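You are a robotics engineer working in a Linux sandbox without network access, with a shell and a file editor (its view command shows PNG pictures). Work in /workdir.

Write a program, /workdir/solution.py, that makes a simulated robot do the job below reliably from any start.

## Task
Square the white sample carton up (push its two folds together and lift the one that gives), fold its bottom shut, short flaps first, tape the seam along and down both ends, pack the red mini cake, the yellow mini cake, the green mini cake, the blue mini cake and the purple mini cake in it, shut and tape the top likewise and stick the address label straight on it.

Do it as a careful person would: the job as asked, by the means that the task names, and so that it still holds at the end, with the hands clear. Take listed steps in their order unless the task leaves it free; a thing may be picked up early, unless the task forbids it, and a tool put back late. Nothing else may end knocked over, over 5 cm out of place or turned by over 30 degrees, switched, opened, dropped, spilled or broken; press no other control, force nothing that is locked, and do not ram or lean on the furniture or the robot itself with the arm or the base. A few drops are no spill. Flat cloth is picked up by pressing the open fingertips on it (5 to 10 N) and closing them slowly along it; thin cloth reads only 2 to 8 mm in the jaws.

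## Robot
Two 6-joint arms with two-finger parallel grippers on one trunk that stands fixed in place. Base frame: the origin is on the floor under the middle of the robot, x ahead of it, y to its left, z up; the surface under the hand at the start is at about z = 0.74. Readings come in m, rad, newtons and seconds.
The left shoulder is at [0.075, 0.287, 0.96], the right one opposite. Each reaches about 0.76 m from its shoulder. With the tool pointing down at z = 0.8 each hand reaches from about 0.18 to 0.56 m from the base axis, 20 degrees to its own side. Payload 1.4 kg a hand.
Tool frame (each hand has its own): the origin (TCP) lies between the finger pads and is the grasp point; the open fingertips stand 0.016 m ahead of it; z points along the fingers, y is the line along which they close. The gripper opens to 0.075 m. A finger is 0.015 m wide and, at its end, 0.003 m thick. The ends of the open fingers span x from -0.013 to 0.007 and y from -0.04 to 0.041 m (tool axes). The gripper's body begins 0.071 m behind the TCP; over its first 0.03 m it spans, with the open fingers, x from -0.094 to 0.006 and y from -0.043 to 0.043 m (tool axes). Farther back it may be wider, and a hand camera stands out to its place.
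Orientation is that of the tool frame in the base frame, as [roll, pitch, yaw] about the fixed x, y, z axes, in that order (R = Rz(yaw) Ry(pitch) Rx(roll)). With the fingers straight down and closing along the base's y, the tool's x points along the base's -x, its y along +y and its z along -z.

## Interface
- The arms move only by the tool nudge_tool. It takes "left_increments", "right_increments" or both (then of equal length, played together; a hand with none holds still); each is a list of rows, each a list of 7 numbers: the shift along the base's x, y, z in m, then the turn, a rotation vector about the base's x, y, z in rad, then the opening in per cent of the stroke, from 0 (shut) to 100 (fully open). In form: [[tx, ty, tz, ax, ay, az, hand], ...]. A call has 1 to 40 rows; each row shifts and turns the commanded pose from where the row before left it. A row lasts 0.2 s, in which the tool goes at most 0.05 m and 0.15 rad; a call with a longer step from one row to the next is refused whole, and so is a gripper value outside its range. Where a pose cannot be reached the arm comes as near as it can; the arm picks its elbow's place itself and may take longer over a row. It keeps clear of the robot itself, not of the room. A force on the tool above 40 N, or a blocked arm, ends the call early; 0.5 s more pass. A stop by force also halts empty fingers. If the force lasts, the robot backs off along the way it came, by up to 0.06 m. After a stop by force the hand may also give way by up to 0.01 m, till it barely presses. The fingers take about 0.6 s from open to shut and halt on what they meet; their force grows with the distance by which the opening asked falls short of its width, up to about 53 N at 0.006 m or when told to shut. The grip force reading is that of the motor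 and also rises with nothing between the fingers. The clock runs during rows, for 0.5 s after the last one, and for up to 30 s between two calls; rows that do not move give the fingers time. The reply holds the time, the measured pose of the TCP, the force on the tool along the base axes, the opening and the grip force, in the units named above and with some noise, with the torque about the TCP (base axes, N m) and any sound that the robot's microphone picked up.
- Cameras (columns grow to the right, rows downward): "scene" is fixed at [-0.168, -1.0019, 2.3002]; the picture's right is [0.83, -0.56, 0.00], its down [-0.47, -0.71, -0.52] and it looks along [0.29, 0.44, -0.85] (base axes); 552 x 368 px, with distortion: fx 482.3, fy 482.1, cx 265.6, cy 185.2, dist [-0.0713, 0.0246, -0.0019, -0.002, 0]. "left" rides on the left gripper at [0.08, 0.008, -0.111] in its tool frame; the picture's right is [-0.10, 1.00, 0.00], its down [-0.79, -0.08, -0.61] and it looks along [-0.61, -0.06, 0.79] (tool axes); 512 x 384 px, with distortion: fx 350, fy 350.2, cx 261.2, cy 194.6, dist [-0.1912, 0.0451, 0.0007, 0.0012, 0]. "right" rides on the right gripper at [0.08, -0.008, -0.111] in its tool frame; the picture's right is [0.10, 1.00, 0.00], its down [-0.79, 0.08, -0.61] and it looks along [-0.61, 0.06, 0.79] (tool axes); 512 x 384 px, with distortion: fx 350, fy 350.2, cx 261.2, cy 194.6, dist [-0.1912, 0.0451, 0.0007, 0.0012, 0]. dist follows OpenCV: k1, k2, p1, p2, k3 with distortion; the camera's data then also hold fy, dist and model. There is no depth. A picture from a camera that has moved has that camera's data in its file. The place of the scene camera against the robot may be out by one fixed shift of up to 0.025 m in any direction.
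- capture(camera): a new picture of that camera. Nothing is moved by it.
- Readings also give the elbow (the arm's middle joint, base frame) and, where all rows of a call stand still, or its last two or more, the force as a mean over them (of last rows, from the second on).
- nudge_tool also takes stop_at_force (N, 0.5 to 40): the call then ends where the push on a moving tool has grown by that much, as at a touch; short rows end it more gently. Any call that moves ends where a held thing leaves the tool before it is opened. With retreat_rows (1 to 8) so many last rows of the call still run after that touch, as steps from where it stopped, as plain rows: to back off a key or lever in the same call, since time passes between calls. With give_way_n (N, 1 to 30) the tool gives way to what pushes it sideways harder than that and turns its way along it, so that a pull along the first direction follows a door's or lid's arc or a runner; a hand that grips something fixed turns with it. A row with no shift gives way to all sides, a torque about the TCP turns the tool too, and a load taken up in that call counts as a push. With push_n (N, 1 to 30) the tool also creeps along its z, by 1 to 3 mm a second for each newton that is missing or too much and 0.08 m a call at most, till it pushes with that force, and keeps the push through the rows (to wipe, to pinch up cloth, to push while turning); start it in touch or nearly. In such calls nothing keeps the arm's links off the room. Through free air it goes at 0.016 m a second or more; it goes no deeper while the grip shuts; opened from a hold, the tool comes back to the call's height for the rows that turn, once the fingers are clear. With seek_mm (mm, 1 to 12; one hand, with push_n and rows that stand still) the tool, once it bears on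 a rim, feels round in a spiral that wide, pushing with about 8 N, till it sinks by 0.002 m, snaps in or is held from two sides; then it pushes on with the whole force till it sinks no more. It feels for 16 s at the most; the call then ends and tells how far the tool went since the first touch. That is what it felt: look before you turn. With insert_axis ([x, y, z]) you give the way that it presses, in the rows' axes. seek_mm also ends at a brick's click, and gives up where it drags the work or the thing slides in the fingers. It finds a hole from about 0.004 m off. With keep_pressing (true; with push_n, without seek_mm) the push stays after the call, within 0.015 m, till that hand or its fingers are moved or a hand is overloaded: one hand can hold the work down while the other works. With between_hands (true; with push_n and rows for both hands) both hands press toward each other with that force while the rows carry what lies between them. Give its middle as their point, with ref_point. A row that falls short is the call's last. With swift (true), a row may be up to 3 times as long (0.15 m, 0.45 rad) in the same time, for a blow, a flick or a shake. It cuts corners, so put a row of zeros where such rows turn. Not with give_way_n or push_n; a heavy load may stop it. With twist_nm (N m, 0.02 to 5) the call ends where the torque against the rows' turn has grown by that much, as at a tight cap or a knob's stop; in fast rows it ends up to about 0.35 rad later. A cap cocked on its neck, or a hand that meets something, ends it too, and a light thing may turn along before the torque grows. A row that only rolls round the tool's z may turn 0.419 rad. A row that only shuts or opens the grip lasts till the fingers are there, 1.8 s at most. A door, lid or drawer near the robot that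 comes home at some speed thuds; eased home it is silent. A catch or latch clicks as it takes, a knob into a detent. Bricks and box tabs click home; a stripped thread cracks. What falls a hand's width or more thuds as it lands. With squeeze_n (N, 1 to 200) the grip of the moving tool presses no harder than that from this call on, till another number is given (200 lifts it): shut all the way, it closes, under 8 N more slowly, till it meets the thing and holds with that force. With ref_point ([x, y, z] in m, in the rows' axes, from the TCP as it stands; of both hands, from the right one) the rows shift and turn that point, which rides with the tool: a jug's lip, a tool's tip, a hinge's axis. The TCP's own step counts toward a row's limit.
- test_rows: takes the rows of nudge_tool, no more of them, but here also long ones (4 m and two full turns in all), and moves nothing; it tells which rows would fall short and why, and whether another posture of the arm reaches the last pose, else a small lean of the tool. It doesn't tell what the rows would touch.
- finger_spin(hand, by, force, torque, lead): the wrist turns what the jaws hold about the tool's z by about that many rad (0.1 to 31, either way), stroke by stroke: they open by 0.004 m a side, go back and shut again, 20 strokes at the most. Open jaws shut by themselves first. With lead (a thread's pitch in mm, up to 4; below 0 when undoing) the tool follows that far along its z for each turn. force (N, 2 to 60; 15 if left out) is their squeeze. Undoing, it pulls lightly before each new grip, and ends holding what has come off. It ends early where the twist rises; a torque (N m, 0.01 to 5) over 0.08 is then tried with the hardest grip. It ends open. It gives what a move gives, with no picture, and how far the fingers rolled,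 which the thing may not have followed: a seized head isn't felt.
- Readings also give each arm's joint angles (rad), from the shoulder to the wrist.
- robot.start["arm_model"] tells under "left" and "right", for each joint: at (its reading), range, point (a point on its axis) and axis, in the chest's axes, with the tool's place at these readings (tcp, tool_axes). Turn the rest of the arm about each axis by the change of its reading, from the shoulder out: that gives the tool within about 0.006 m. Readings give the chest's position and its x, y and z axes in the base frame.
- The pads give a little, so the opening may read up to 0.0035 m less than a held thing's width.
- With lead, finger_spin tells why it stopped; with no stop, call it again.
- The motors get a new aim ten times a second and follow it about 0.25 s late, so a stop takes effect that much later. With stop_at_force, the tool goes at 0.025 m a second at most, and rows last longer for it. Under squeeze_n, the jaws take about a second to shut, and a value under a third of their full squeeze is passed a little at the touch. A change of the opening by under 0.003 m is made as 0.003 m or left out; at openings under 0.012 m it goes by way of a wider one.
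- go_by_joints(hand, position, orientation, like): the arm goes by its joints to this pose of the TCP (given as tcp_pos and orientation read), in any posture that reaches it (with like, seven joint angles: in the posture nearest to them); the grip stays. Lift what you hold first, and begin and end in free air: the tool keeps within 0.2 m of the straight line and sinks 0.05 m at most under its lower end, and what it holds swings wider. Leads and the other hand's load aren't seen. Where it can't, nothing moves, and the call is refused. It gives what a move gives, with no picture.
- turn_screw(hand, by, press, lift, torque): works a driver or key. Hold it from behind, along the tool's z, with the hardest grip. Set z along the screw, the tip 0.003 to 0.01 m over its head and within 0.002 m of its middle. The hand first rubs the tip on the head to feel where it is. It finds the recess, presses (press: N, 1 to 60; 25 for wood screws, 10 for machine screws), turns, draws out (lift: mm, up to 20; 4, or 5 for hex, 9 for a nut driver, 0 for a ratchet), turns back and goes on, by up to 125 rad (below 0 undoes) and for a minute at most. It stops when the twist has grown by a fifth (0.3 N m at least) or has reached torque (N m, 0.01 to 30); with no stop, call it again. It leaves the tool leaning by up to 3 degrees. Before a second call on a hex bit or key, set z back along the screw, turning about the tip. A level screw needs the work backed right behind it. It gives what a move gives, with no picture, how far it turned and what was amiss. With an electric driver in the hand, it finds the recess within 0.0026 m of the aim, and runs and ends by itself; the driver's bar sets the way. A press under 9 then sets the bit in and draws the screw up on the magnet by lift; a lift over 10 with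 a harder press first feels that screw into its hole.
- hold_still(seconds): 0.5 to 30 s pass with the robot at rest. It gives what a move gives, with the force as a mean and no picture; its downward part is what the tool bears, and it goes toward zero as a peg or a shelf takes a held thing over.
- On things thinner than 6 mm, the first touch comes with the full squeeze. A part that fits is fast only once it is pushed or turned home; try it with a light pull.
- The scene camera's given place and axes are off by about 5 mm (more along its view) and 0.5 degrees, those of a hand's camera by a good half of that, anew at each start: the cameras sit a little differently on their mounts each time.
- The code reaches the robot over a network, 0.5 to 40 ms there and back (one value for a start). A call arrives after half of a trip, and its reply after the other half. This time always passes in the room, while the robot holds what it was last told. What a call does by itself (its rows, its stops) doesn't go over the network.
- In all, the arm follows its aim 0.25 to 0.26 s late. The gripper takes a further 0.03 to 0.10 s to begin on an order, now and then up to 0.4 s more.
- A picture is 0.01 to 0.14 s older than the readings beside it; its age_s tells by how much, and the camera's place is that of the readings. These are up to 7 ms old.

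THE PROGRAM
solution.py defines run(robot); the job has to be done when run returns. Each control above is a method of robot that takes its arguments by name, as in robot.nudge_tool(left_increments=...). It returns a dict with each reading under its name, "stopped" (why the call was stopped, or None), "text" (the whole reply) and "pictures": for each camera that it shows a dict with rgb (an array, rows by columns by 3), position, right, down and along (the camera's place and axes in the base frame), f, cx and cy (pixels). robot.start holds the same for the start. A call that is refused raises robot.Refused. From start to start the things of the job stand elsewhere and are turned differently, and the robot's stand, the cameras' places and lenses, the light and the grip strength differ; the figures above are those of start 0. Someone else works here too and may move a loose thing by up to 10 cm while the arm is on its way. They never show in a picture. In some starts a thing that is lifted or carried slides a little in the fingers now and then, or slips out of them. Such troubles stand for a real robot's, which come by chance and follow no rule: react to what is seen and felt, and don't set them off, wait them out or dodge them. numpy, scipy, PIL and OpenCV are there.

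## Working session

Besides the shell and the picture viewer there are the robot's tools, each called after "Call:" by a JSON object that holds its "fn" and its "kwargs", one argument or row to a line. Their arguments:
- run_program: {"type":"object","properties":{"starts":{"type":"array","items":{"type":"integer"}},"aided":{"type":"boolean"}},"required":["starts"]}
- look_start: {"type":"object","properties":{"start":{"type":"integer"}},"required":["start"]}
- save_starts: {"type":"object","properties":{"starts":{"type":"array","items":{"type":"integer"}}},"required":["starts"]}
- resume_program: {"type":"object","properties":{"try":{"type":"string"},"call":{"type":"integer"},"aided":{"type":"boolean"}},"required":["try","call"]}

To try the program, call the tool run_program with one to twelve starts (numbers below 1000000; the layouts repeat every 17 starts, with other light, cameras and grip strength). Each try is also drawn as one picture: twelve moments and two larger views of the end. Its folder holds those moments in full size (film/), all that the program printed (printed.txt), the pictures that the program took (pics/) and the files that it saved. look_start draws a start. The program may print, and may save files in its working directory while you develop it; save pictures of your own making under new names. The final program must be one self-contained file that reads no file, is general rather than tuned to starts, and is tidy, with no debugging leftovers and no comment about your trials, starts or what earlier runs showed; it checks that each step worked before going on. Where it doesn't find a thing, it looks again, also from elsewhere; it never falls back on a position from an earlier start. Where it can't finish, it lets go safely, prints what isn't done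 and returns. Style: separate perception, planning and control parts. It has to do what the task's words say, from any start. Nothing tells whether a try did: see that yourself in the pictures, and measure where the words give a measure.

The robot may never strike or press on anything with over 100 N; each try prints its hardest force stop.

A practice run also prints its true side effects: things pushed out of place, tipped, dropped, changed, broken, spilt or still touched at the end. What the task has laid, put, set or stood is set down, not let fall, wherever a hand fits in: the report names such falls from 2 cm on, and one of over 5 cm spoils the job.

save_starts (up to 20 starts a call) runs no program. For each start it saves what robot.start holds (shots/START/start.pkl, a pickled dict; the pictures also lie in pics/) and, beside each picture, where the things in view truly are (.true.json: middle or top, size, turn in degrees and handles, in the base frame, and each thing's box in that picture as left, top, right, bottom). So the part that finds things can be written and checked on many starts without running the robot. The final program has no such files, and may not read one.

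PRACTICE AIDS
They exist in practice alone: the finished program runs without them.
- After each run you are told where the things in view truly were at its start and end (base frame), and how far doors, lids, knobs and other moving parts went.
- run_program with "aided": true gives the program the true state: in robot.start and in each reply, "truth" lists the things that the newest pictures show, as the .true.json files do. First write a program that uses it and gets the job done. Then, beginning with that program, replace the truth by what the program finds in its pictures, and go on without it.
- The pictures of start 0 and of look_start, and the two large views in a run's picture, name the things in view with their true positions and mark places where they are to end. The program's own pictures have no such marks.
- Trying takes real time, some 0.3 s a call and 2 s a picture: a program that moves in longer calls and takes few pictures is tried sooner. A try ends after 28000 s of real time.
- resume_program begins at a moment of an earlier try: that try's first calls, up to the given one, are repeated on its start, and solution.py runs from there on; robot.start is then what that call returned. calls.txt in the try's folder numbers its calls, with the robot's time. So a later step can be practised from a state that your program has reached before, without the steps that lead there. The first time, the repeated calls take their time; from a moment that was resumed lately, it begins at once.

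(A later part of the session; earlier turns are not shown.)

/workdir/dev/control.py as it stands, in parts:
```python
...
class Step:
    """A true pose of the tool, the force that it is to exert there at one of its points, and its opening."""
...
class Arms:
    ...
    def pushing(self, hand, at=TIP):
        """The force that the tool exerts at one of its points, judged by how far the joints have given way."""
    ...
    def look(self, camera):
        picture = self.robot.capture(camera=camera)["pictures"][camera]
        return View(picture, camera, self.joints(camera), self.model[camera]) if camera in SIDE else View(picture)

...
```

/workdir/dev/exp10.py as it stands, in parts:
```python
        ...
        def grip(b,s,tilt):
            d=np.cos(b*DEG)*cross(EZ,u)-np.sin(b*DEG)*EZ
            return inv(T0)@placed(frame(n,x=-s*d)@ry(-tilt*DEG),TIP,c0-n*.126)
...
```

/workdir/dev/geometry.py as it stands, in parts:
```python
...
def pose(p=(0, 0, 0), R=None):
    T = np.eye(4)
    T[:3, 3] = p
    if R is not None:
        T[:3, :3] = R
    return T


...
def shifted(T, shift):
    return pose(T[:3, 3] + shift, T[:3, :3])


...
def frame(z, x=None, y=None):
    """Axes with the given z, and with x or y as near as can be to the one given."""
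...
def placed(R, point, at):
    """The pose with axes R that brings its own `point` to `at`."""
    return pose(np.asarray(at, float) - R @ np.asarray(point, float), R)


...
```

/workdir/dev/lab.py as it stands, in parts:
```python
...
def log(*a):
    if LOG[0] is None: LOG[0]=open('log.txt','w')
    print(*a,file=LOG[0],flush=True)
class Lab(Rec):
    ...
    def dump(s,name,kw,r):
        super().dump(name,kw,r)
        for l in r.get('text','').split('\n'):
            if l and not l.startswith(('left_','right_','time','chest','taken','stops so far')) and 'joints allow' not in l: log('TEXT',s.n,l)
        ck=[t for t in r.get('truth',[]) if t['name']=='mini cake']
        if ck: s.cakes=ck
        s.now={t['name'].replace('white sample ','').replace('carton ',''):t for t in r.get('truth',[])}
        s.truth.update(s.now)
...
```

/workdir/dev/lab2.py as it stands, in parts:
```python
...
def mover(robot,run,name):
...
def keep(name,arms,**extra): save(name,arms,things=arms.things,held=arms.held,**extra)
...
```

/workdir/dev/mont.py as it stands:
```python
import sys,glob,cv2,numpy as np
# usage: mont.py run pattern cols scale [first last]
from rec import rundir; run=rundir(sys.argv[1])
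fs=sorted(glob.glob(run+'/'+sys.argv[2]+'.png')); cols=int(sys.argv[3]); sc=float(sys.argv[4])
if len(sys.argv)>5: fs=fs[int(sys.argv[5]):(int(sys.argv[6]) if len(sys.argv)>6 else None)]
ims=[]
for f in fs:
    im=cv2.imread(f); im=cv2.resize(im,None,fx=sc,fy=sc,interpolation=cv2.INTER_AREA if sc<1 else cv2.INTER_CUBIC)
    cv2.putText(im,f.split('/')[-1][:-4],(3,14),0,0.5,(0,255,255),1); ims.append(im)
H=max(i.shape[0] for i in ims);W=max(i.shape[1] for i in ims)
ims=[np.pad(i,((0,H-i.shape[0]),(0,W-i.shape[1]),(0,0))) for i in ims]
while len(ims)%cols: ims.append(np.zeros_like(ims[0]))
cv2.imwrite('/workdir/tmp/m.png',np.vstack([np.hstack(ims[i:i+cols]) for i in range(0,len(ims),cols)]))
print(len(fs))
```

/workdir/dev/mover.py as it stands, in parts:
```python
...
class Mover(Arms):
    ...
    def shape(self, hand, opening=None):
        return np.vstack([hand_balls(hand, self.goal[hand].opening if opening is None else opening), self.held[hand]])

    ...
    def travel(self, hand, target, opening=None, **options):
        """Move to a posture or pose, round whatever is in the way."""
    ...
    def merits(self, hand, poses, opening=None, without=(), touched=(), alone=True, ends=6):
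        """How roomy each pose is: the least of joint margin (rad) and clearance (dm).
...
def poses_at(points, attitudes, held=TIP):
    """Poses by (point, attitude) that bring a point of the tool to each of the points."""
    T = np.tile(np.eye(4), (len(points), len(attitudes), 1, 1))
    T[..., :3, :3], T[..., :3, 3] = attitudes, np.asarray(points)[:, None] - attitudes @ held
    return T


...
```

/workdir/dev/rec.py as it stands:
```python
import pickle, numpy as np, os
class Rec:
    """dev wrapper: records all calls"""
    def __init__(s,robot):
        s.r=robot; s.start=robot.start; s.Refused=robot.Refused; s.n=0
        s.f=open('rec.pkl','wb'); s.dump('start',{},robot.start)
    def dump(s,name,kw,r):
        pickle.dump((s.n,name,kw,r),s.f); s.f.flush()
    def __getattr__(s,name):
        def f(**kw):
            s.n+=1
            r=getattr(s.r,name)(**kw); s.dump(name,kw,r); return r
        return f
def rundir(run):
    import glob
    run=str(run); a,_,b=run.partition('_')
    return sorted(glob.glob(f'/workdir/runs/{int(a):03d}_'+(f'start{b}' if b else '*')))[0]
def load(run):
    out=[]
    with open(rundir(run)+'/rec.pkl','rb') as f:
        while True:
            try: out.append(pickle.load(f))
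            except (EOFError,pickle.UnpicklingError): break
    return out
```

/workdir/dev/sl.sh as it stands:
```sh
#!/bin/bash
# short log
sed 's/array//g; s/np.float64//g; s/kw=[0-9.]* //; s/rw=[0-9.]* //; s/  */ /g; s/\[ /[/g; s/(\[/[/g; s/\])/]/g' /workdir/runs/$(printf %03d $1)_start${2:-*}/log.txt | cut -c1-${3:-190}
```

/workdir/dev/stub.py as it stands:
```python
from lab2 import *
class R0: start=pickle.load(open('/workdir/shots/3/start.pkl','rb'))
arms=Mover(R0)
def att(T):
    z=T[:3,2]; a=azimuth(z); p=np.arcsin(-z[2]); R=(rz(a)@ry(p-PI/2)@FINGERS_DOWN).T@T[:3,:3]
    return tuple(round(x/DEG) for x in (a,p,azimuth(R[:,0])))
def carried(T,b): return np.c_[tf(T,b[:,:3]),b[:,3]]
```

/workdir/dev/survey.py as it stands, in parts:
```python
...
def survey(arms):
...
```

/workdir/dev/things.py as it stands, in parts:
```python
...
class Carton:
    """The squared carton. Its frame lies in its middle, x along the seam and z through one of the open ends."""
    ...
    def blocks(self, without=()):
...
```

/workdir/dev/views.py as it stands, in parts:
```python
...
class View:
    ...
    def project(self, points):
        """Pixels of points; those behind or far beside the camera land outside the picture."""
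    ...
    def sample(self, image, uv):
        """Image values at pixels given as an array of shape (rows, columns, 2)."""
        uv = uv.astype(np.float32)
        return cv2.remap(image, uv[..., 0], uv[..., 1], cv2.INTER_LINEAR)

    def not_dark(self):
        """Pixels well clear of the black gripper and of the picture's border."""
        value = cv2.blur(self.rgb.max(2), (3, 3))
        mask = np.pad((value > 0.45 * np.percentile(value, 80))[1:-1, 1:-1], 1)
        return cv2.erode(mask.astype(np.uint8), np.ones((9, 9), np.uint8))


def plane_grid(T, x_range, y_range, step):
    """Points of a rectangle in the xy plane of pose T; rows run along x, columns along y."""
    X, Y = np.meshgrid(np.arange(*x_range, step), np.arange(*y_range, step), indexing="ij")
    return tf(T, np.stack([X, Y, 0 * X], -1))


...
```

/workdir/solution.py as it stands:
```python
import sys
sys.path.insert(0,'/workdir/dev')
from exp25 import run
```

View /workdir/tmp/m.png

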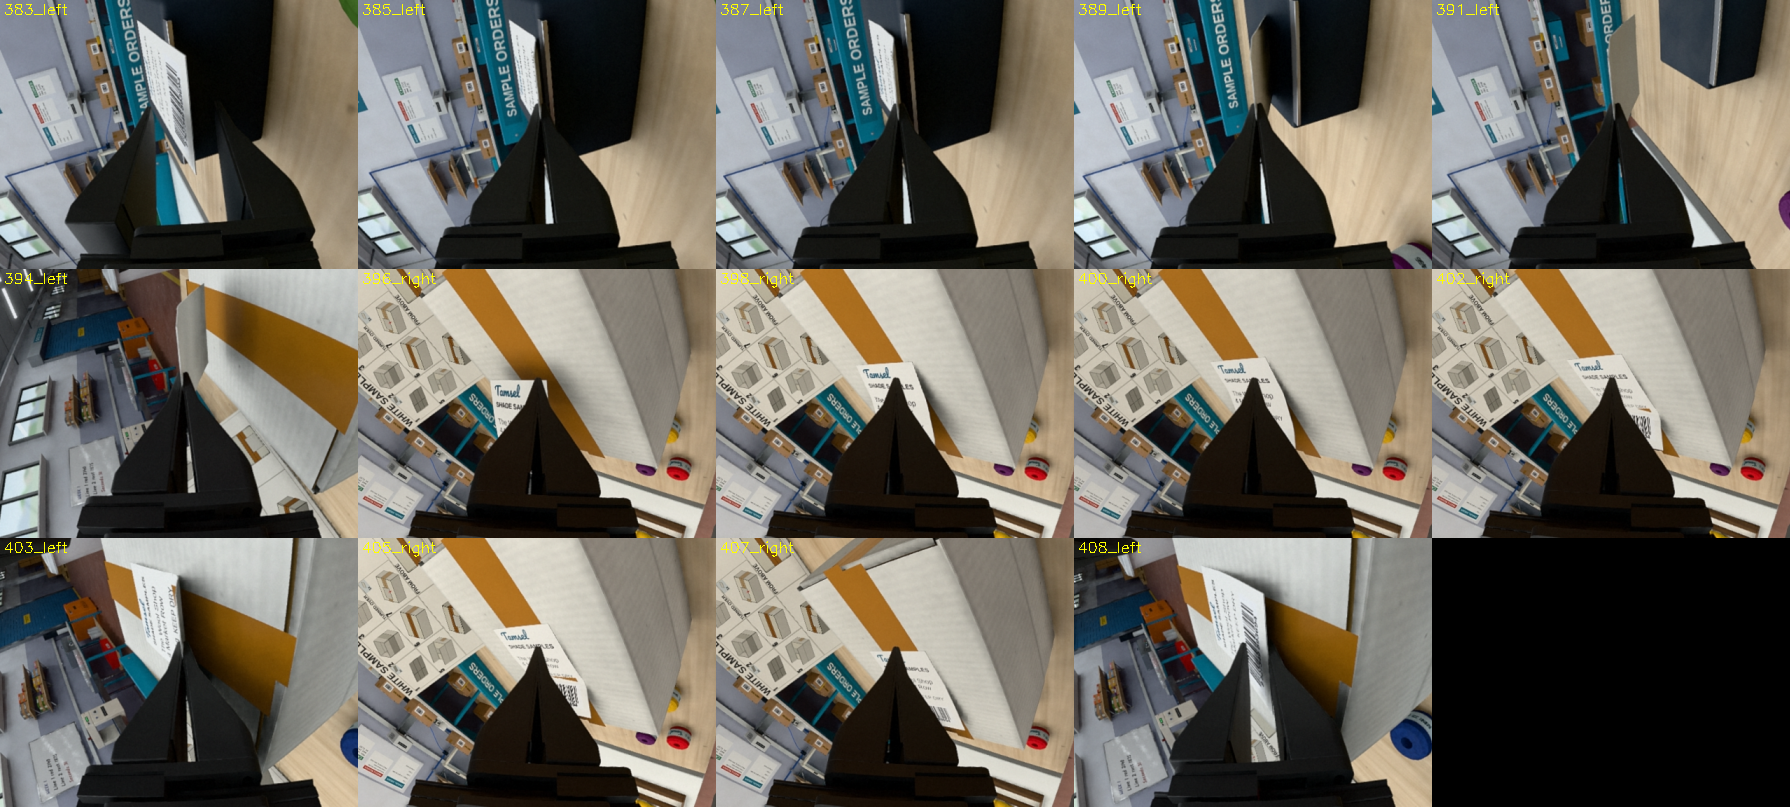

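```bash
cd /workdir/dev; cat > exp26.py <<'EOF'
from exp21 import *
def dab(arms,c,hand,x,opening,alone=False):
    up,u,v=c.T[:3,2],c.T[:3,0],c.T[:3,1]
    A=np.array([frame(-up*np.cos(p*DEG)+u*np.sin(p*DEG),y=f*v) for p in range(-30,35,10) for f in (1,-1)]) if opening else ATTITUDES[ATTITUDES[:,2,2]<-.75]
    P=poses_at([c.at(x,0,Z+k) for k in (.05,0)],A); m=arms.merits(hand,P,opening,('carton',),alone=alone).min(0); log('dab',m.max(),att(P[0,m.argmax()]))
    return P[1,m.argmax()]
def run(robot):
    r,arms,ex=mover(robot,'42_3','laid'); views=[]; c=arms.things['carton']; g=ex['g']
    def see(tag,cam='scene'):
        views.append(arms.look(cam)); t=r.now.get('address label',{})
        log(tag,r.n,'true',t.get('centre'),t.get('yaw'),t.get('tilt'),t.get('foot_top_z'),r.now.get('carton',{}).get('centre'),arms.pushing('left').round(1),arms.pushing('right').round(1),arms.reading.get('heard'))
    def wield(x,z,pitch): return c.T@pose((x,0,Z+z),ry(pitch*DEG))@pose((.057,0,0))@g
    D=dab(arms,c,'right',.015,0)
    arms.travel('right',shifted(D,.05*EZ),0); arms.go('right',D,Step(D,-8*EZ),speed=.05); see('held','left')
    arms.grip('left',.014)
    for x in (-.08,-.095,-.12): arms.go('left',wield(x,.012,12),speed=.02); see(x,'left')
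    arms.go('left',wield(-.14,.07,20)); see('off','left')
    for x in (-.03,-.062):
        D2=dab(arms,c,'left',x,.045)
        arms.travel('left',shifted(D2,.04*EZ),.045); arms.go('left',D2,Step(D2,-6*EZ),D2,shifted(D2,.04*EZ),speed=.05); see(('dab',x),'left')
    arms.go('right',D,shifted(D,.06*EZ)); see('end','left')
    keep('stuck',arms)
    pickle.dump(views,open('views.pkl','wb'))
EOF
sed -i 's/from exp[0-9]* /from exp26 /' ../solution.py; rm ../tmp/dry/log.txt; python dry.py exp26 42_3 347; grep ^dab ../tmp/dry/log.txt
```

```text
dab 0.850160178254432 (30, 50, 50)
dab -0.5930040823567193 (-83, 70, 179)Traceback (most recent call last):
  File "/workdir/dev/dry.py", line 34, in <module>
    d=Dry(sys.argv[2],int(sys.argv[3])); importlib.import_module(sys.argv[1]).run(d); print('dry ok, %.0f s'%d.t)
                                         ~~~~~~~~~~~~~~~~~~~~~~~~~~~~~~~~~~~~~~~~^^^
  File "/workdir/dev/exp26.py", line 20, in run
    arms.travel('left',shifted(D2,.04*EZ),.045); arms.go('left',D2,Step(D2,-6*EZ),D2,shifted(D2,.04*EZ),speed=.05); see(('dab',x),'left')
    ~~~~~~~~~~~^^^^^^^^^^^^^^^^^^^^^^^^^^^^^^^^
  File "/workdir/dev/mover.py", line 32, in travel
    raise Failure("a pose is beyond the reach of the %s arm" % hand)
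geometry.Failure: a pose is beyond the reach of the left arm
```

```bash
cd /workdir/dev; python - <<'EOF'
s=open('exp26.py').read()
s=s.replace("range(-30,35,10)","range(-30,55,10)").replace("    for x in (-.03,-.062):","    arms.go('right',D,shifted(D,.06*EZ)); arms.travel('right',PARK['right']); see('alone','left')\n    for x in (.035,-.015,-.04,-.062):").replace("    arms.go('right',D,shifted(D,.06*EZ)); see('end','left')\n","")
open('exp26.py','w').write(s)
EOF
rm ../tmp/dry/log.txt; python dry.py exp26 42_3 347; grep ^dab ../tmp/dry/log.txt
```

```text
dab 0.850160178254432 (30, 50, 50)
dab -0.4824376183155489 (-82, 40, 0)Traceback (most recent call last):
  File "/workdir/dev/dry.py", line 34, in <module>
    d=Dry(sys.argv[2],int(sys.argv[3])); importlib.import_module(sys.argv[1]).run(d); print('dry ok, %.0f s'%d.t)
                                         ~~~~~~~~~~~~~~~~~~~~~~~~~~~~~~~~~~~~~~~~^^^
  File "/workdir/dev/exp26.py", line 21, in run
    arms.travel('left',shifted(D2,.04*EZ),.045); arms.go('left',D2,Step(D2,-6*EZ),D2,shifted(D2,.04*EZ),speed=.05); see(('dab',x),'left')
    ~~~~~~~~~~~^^^^^^^^^^^^^^^^^^^^^^^^^^^^^^^^
  File "/workdir/dev/mover.py", line 32, in travel
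    raise Failure("a pose is beyond the reach of the %s arm" % hand)
geometry.Failure: a pose is beyond the reach of the left arm
```

Call:
{"fn": "resume_program", "kwargs": {
  "try": "042_start3",
  "call": 347,
  "aided": true
}}

```text
start 3: the program crashed; ended at 431 s after 15 calls; force stops 0; side effects: none; picture: runs/043_start3/film.png
truly, at the start (base frame, m): white sample carton middle [0.372, -0.214, 0.742], turned -88.0 degrees; mini cake middle [0.294, 0.19, 0.76], turned 18.0 degrees; white sample carton inside top [0.327, -0.216, 0.828], turned -88.0 degrees; mini cake middle [0.327, 0.031, 0.76], turned -106.0 degrees; mini cake middle [0.42, -0.016, 0.76], turned -171.0 degrees; mini cake middle [0.541, -0.087, 0.76], turned 9.0 degrees; mini cake middle [0.376, 0.221, 0.76], turned -108.0 degrees; address label middle [0.537, 0.071, 0.815], turned -88.0 degrees; white sample carton left bottom flap middle [0.28, -0.183, 0.749], turned to 0.0 degrees (shut 90.0, open 0.0); white sample carton left wall middle [0.37, -0.179, 0.749], turned to 2.0 degrees (shut 90.0, open 0.0); white sample carton front bottom flap middle [0.278, -0.218, 0.742], turned to 0.0 degrees (shut 90.0, open 0.0); white sample carton left top flap middle [0.46, -0.175, 0.749], turned to 0.0 degrees (shut 90.0, open 0.0); white sample carton front top flap middle [0.465, -0.21, 0.742], turned to 0.0 degrees (shut 90.0, open 0.0); white sample carton back bottom flap middle [0.285, -0.388, 0.752], turned to 0.0 degrees (shut 90.0, open 0.0); white sample carton back wall middle [0.379, -0.384, 0.752], turned to 178.0 degrees (shut 90.0, open 0.0); white sample carton right bottom flap middle [0.29, -0.423, 0.745], turned to -0.0 degrees (shut 90.0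, open 0.0)
truly, at the end (base frame, m): white sample carton middle [0.312, -0.267, 0.876], turned -81.0 degrees; mini cake middle [0.294, 0.19, 0.76], turned 18.0 degrees; white sample carton inside top [0.398, -0.254, 0.921], turned -81.0 degrees; mini cake middle [0.327, 0.031, 0.76], turned -106.0 degrees; mini cake middle [0.541, -0.087, 0.76], turned 9.0 degrees; mini cake middle [0.376, 0.221, 0.76], turned -108.0 degrees; address label middle [0.401, -0.231, 0.929], turned -171.0 degrees; white sample carton left bottom flap middle [0.385, -0.179, 0.922], turned to 91.3 degrees (shut 90.0, open 0.0); white sample carton left wall middle [0.38, -0.137, 0.876], turned to 87.7 degrees (shut 90.0, open 0.0); white sample carton front bottom flap middle [0.355, -0.261, 0.927], turned to 90.3 degrees (shut 90.0, open 0.0); white sample carton back bottom flap middle [0.442, -0.253, 0.927], turned to 90.3 degrees (shut 90.0, open 0.0); white sample carton back wall middle [0.485, -0.247, 0.876], turned to 92.3 degrees (shut 90.0, open 0.0); white sample carton left top flap middle [0.38, -0.137, 0.787], turned to 1.1 degrees (shut 90.0, open 0.0); white sample carton right bottom flap middle [0.412, -0.334, 0.922], turned to 91.5 degrees (shut 90.0, open 0.0); white sample carton front top flap middle [0.312, -0.267, 0.783], turned to -0.8 degrees (shut 90.0, open 0.0); white sample carton right wall middle [0.418, -0.377, 0.876], turned to 87.7 degrees (shut 90.0, open 0.0)
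truly, parts that move: white sample carton left bottom flap turns from 90 (shut) to 0 (open) degrees: 0 at the start, 0 to 91.3 on the way, 91.3 at the end; white sample carton left wall turns from 90 (shut) to 0 (open) degrees: 2 at the start, 2 to 87.7 on the way, 87.7 at the end; white sample carton front bottom flap turns from 90 (shut) to 0 (open) degrees: 0 at the start, 0 to 90.3 on the way, 90.3 at the end; white sample carton left top flap turns from 90 (shut) to 0 (open) degrees: 0 at the start, 0 to 1.1 on the way, 1.1 at the end; white sample carton front top flap turns from 90 (shut) to 0 (open) degrees: 0 at the start, -0.8 to 0.4 on the way, -0.8 at the end; white sample carton back bottom flap turns from 90 (shut) to 0 (open) degrees: 0 at the start, 0 to 90.3 on the way, 90.3 at the end; white sample carton back wall turns from 90 (shut) to 0 (open) degrees: 178 at the start, 92.3 to 178 on the way, 92.3 at the end; white sample carton right bottom flap turns from 90 (shut) to 0 (open) degrees: -0 at the start, -0 to 91.5 on the way, 91.5 at the end
Traceback (most recent call last):
  File "/workdir/dev/exp26.py", line 21, in run
    arms.travel('left',shifted(D2,.04*EZ),.045); arms.go('left',D2,Step(D2,-6*EZ),D2,shifted(D2,.04*EZ),speed=.05); see(('dab',x),'left')
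    ~~~~~~~~~~~^^^^^^^^^^^^^^^^^^^^^^^^^^^^^^^^
  File "/workdir/dev/mover.py", line 32, in travel
    raise Failure("a pose is beyond the reach of the %s arm" % hand)
geometry.Failure: a pose is beyond the reach of the left arm
```

```bash
cd /workdir/dev; ./sl.sh 43 3 200; python mont.py 43 'pics/*left' 6 .55 -6
```

```text
dab 0.850160178254432 (30, 50, 50)
held 350 true [0.4, -0.234, 0.94] -171.0 2 [0.928, 0.951] [0.311, -0.267, 0.876] [-0.1 -1.6 -0.7] [1.6 1.4 -9.9] None
-0.08 353 true [0.401, -0.232, 0.934] -171.0 1 [0.928, 0.94] [0.312, -0.267, 0.876] [-0.6 1.6 -0.2] [1.3 1.2 -9.8] None
-0.095 355 true [0.401, -0.231, 0.93] -171.0 1 [0.928, 0.932] [0.312, -0.267, 0.876] [-0.2 1.5 -0.3] [1.2 1.1 -9.7] None
-0.12 357 true [0.401, -0.231, 0.929] -171.0 1 [0.928, 0.93] [0.312, -0.267, 0.876] [-0.3 1.8 -0.4] [1.2 1.1 -9.5] None
off 359 true [0.401, -0.231, 0.929] -171.0 1 [0.928, 0.93] [0.312, -0.267, 0.876] [0.4 0.6 0.6] [1.1 1.1 -9.5] None
alone 362 true [0.401, -0.231, 0.929] -171.0 0 [0.928, 0.929] [0.312, -0.267, 0.876] [0.4 0.6 0.6] [-1.4 1.3 5.3] None
dab -0.4824376183155489 (-82, 40, 0)
6
```

View /workdir/tmp/m.png

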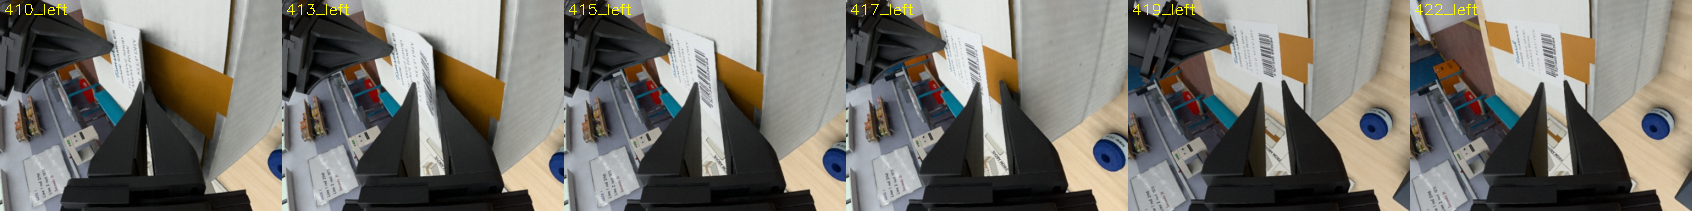

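```bash
cd /workdir/dev
cat > t2s.py <<'EOF'
from stub import *
X,Z=LENGTH/2+CARD/2,HEIGHT/2+CARD/2
def cone(direction,tilts,around=12,rolls=12):
    F=frame(direction,x=vec(.1,.2,.3))
    return np.array([F@rz(a)@ry(t*DEG)@rz(r-a) for t in tilts for a in np.arange(around if t else 1)*2*PI/around for r in np.arange(rolls)*2*PI/rolls])
def plan(c,ahead,tilts):
    grip=vec(0,-.065,-.028); R=c.T[:3,:3]; p=c.at(*grip); v=R[:,1]
    way=[(p,0),(p+.045*EZ+.3*ahead*v,20),(p+.09*EZ+.6*ahead*v,60),(p+.09*EZ+.6*ahead*v,80),(p+.047*EZ+ahead*v,90)]
    poses={};M={}
    for h in SIDE:
        s=SIDE[h]; A=cone(s*R[:,0],tilts); P=[];m=[]
        for q,a in way:
            B=Carton(placed(R@rx(-a*DEG),grip,q),c.flaps)
            P.append(poses_at([q-s*X*R[:,0]],A@rz(-s*a*DEG))[0]); m.append(arms.merits(h,P[-1],0,(),B.blocks(),ends=4))
        poses[h]=np.array(P); M[h]=np.min(m,0)
    return [(M[h].max(),att(poses[h][0,M[h].argmax()])) for h in SIDE],B.T[:3,3]
flaps={(e,a,s):(PI/2 if e==1 else 0) for e in (1,-1) for a in (0,1) for s in (1,-1)}
if __name__=='__main__':
  for tilts in ((20,33),(33,45)):
    for x,y in ((.38,-.22),(.43,-.28),(.43,-.22),(.43,-.16),(.47,-.22)):
      print(tilts,x,y,' | '.join('%d: %s'%(yaw,' '.join('%.2f %s'%t for t in plan(Carton(pose((x,y,.8765),rz(yaw*DEG)),flaps),.08,tilts)[0])) for yaw in (-90,-105,-120)))
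EOF
python t2s.py
```

```text
(20, 33) 0.38 -0.22 -90: 0.47 (-86, 20, -18) 0.22 (67, 24, 133) | -105: 0.47 (-89, 12, 23) 0.36 (62, 30, 125) | -120: 0.43 (-90, 15, -24) 0.30 (58, 33, 117)
(20, 33) 0.43 -0.28 -90: 0.47 (-86, 20, -18) 0.00 (67, 24, 133) | -105: 0.47 (-89, 12, 23) 0.32 (48, 20, 34) | -120: 0.35 (-90, 15, 66) 0.35 (41, 27, -7)
(20, 33) 0.43 -0.22 -90: 0.47 (-76, 15, -17) 0.26 (67, 24, 103) | -105: 0.47 (-89, 12, 23) 0.42 (62, 30, 95) | -120: 0.43 (-90, 15, -24) 0.35 (58, 33, 27)
(20, 33) 0.43 -0.16 -90: 0.48 (-76, 15, -17) 0.39 (67, 24, 73) | -105: 0.41 (-89, 12, 53) 0.38 (62, 30, 95) | -120: 0.39 (-90, 15, -24) 0.41 (77, 29, 122)
(20, 33) 0.47 -0.22 -90: 0.48 (-76, 15, -17) 0.30 (67, 24, 103) | -105: 0.46 (-89, 12, 53) 0.48 (62, 30, 95) | -120: 0.32 (-90, 15, 66) 0.43 (58, 33, 87)
(33, 45) 0.38 -0.22 -90: 0.38 (-67, 24, -13) 0.27 (56, 32, 99) | -105: 0.38 (-92, 30, -35) 0.36 (62, 30, 125) | -120: 0.43 (-90, 15, -24) 0.30 (58, 33, 117)
(33, 45) 0.43 -0.28 -90: 0.38 (-67, 24, -13) 0.37 (56, 32, 99) | -105: 0.38 (-78, 20, -4) 0.39 (55, 41, 91) | -120: 0.35 (-90, 15, 66) 0.35 (41, 27, -7)
(33, 45) 0.43 -0.22 -90: 0.38 (-67, 24, -13) 0.39 (56, 32, 69) | -105: 0.38 (-78, 20, -4) 0.42 (62, 30, 95) | -120: 0.43 (-90, 15, -24) 0.35 (58, 33, 27)
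(33, 45) 0.43 -0.16 -90: 0.38 (-83, 32, -46) 0.39 (56, 32, 69) | -105: 0.38 (-78, 20, -4) 0.38 (62, 30, 95) | -120: 0.39 (-90, 15, -24) 0.41 (77, 29, 122)
(33, 45) 0.47 -0.22 -90: 0.38 (-67, 24, -13) 0.39 (56, 32, 69) | -105: 0.38 (-78, 20, -4) 0.48 (62, 30, 95) | -120: 0.32 (-78, 19, -20) 0.43 (58, 33, 87)
```

```bash
cd /workdir/dev
python - <<'EOF'
from lab2 import *
for s in (3,11,15,10):
    v,sc,m=pickle.load(open(rundir('6_%d'%s)+'/survey.pkl','rb'))
    g=plane_grid(pose((0,0,.742)),(.1,1.0),(-1.05,.6),.004); acc=np.zeros(g.shape); w=np.zeros(g.shape[:2])
    L=[]
    for x in v:
        uv=x.project(g); ok=x.sample(x.not_dark().astype(np.float32),uv)>.99; im=x.sample(x.rgb,uv).astype(float); im[~ok]=np.nan; L.append(im)
    import warnings; warnings.simplefilter('ignore')
    im=np.nan_to_num(np.nanmedian(L,0)).astype(np.uint8)[::-1,::-1,::-1].copy()
    globals().setdefault('O',[]).append(im)
cv2.imwrite('../tmp/m.png',np.vstack([np.hstack(O[:2]),np.hstack(O[2:])]))
EOF
```

```text
(no output)
```

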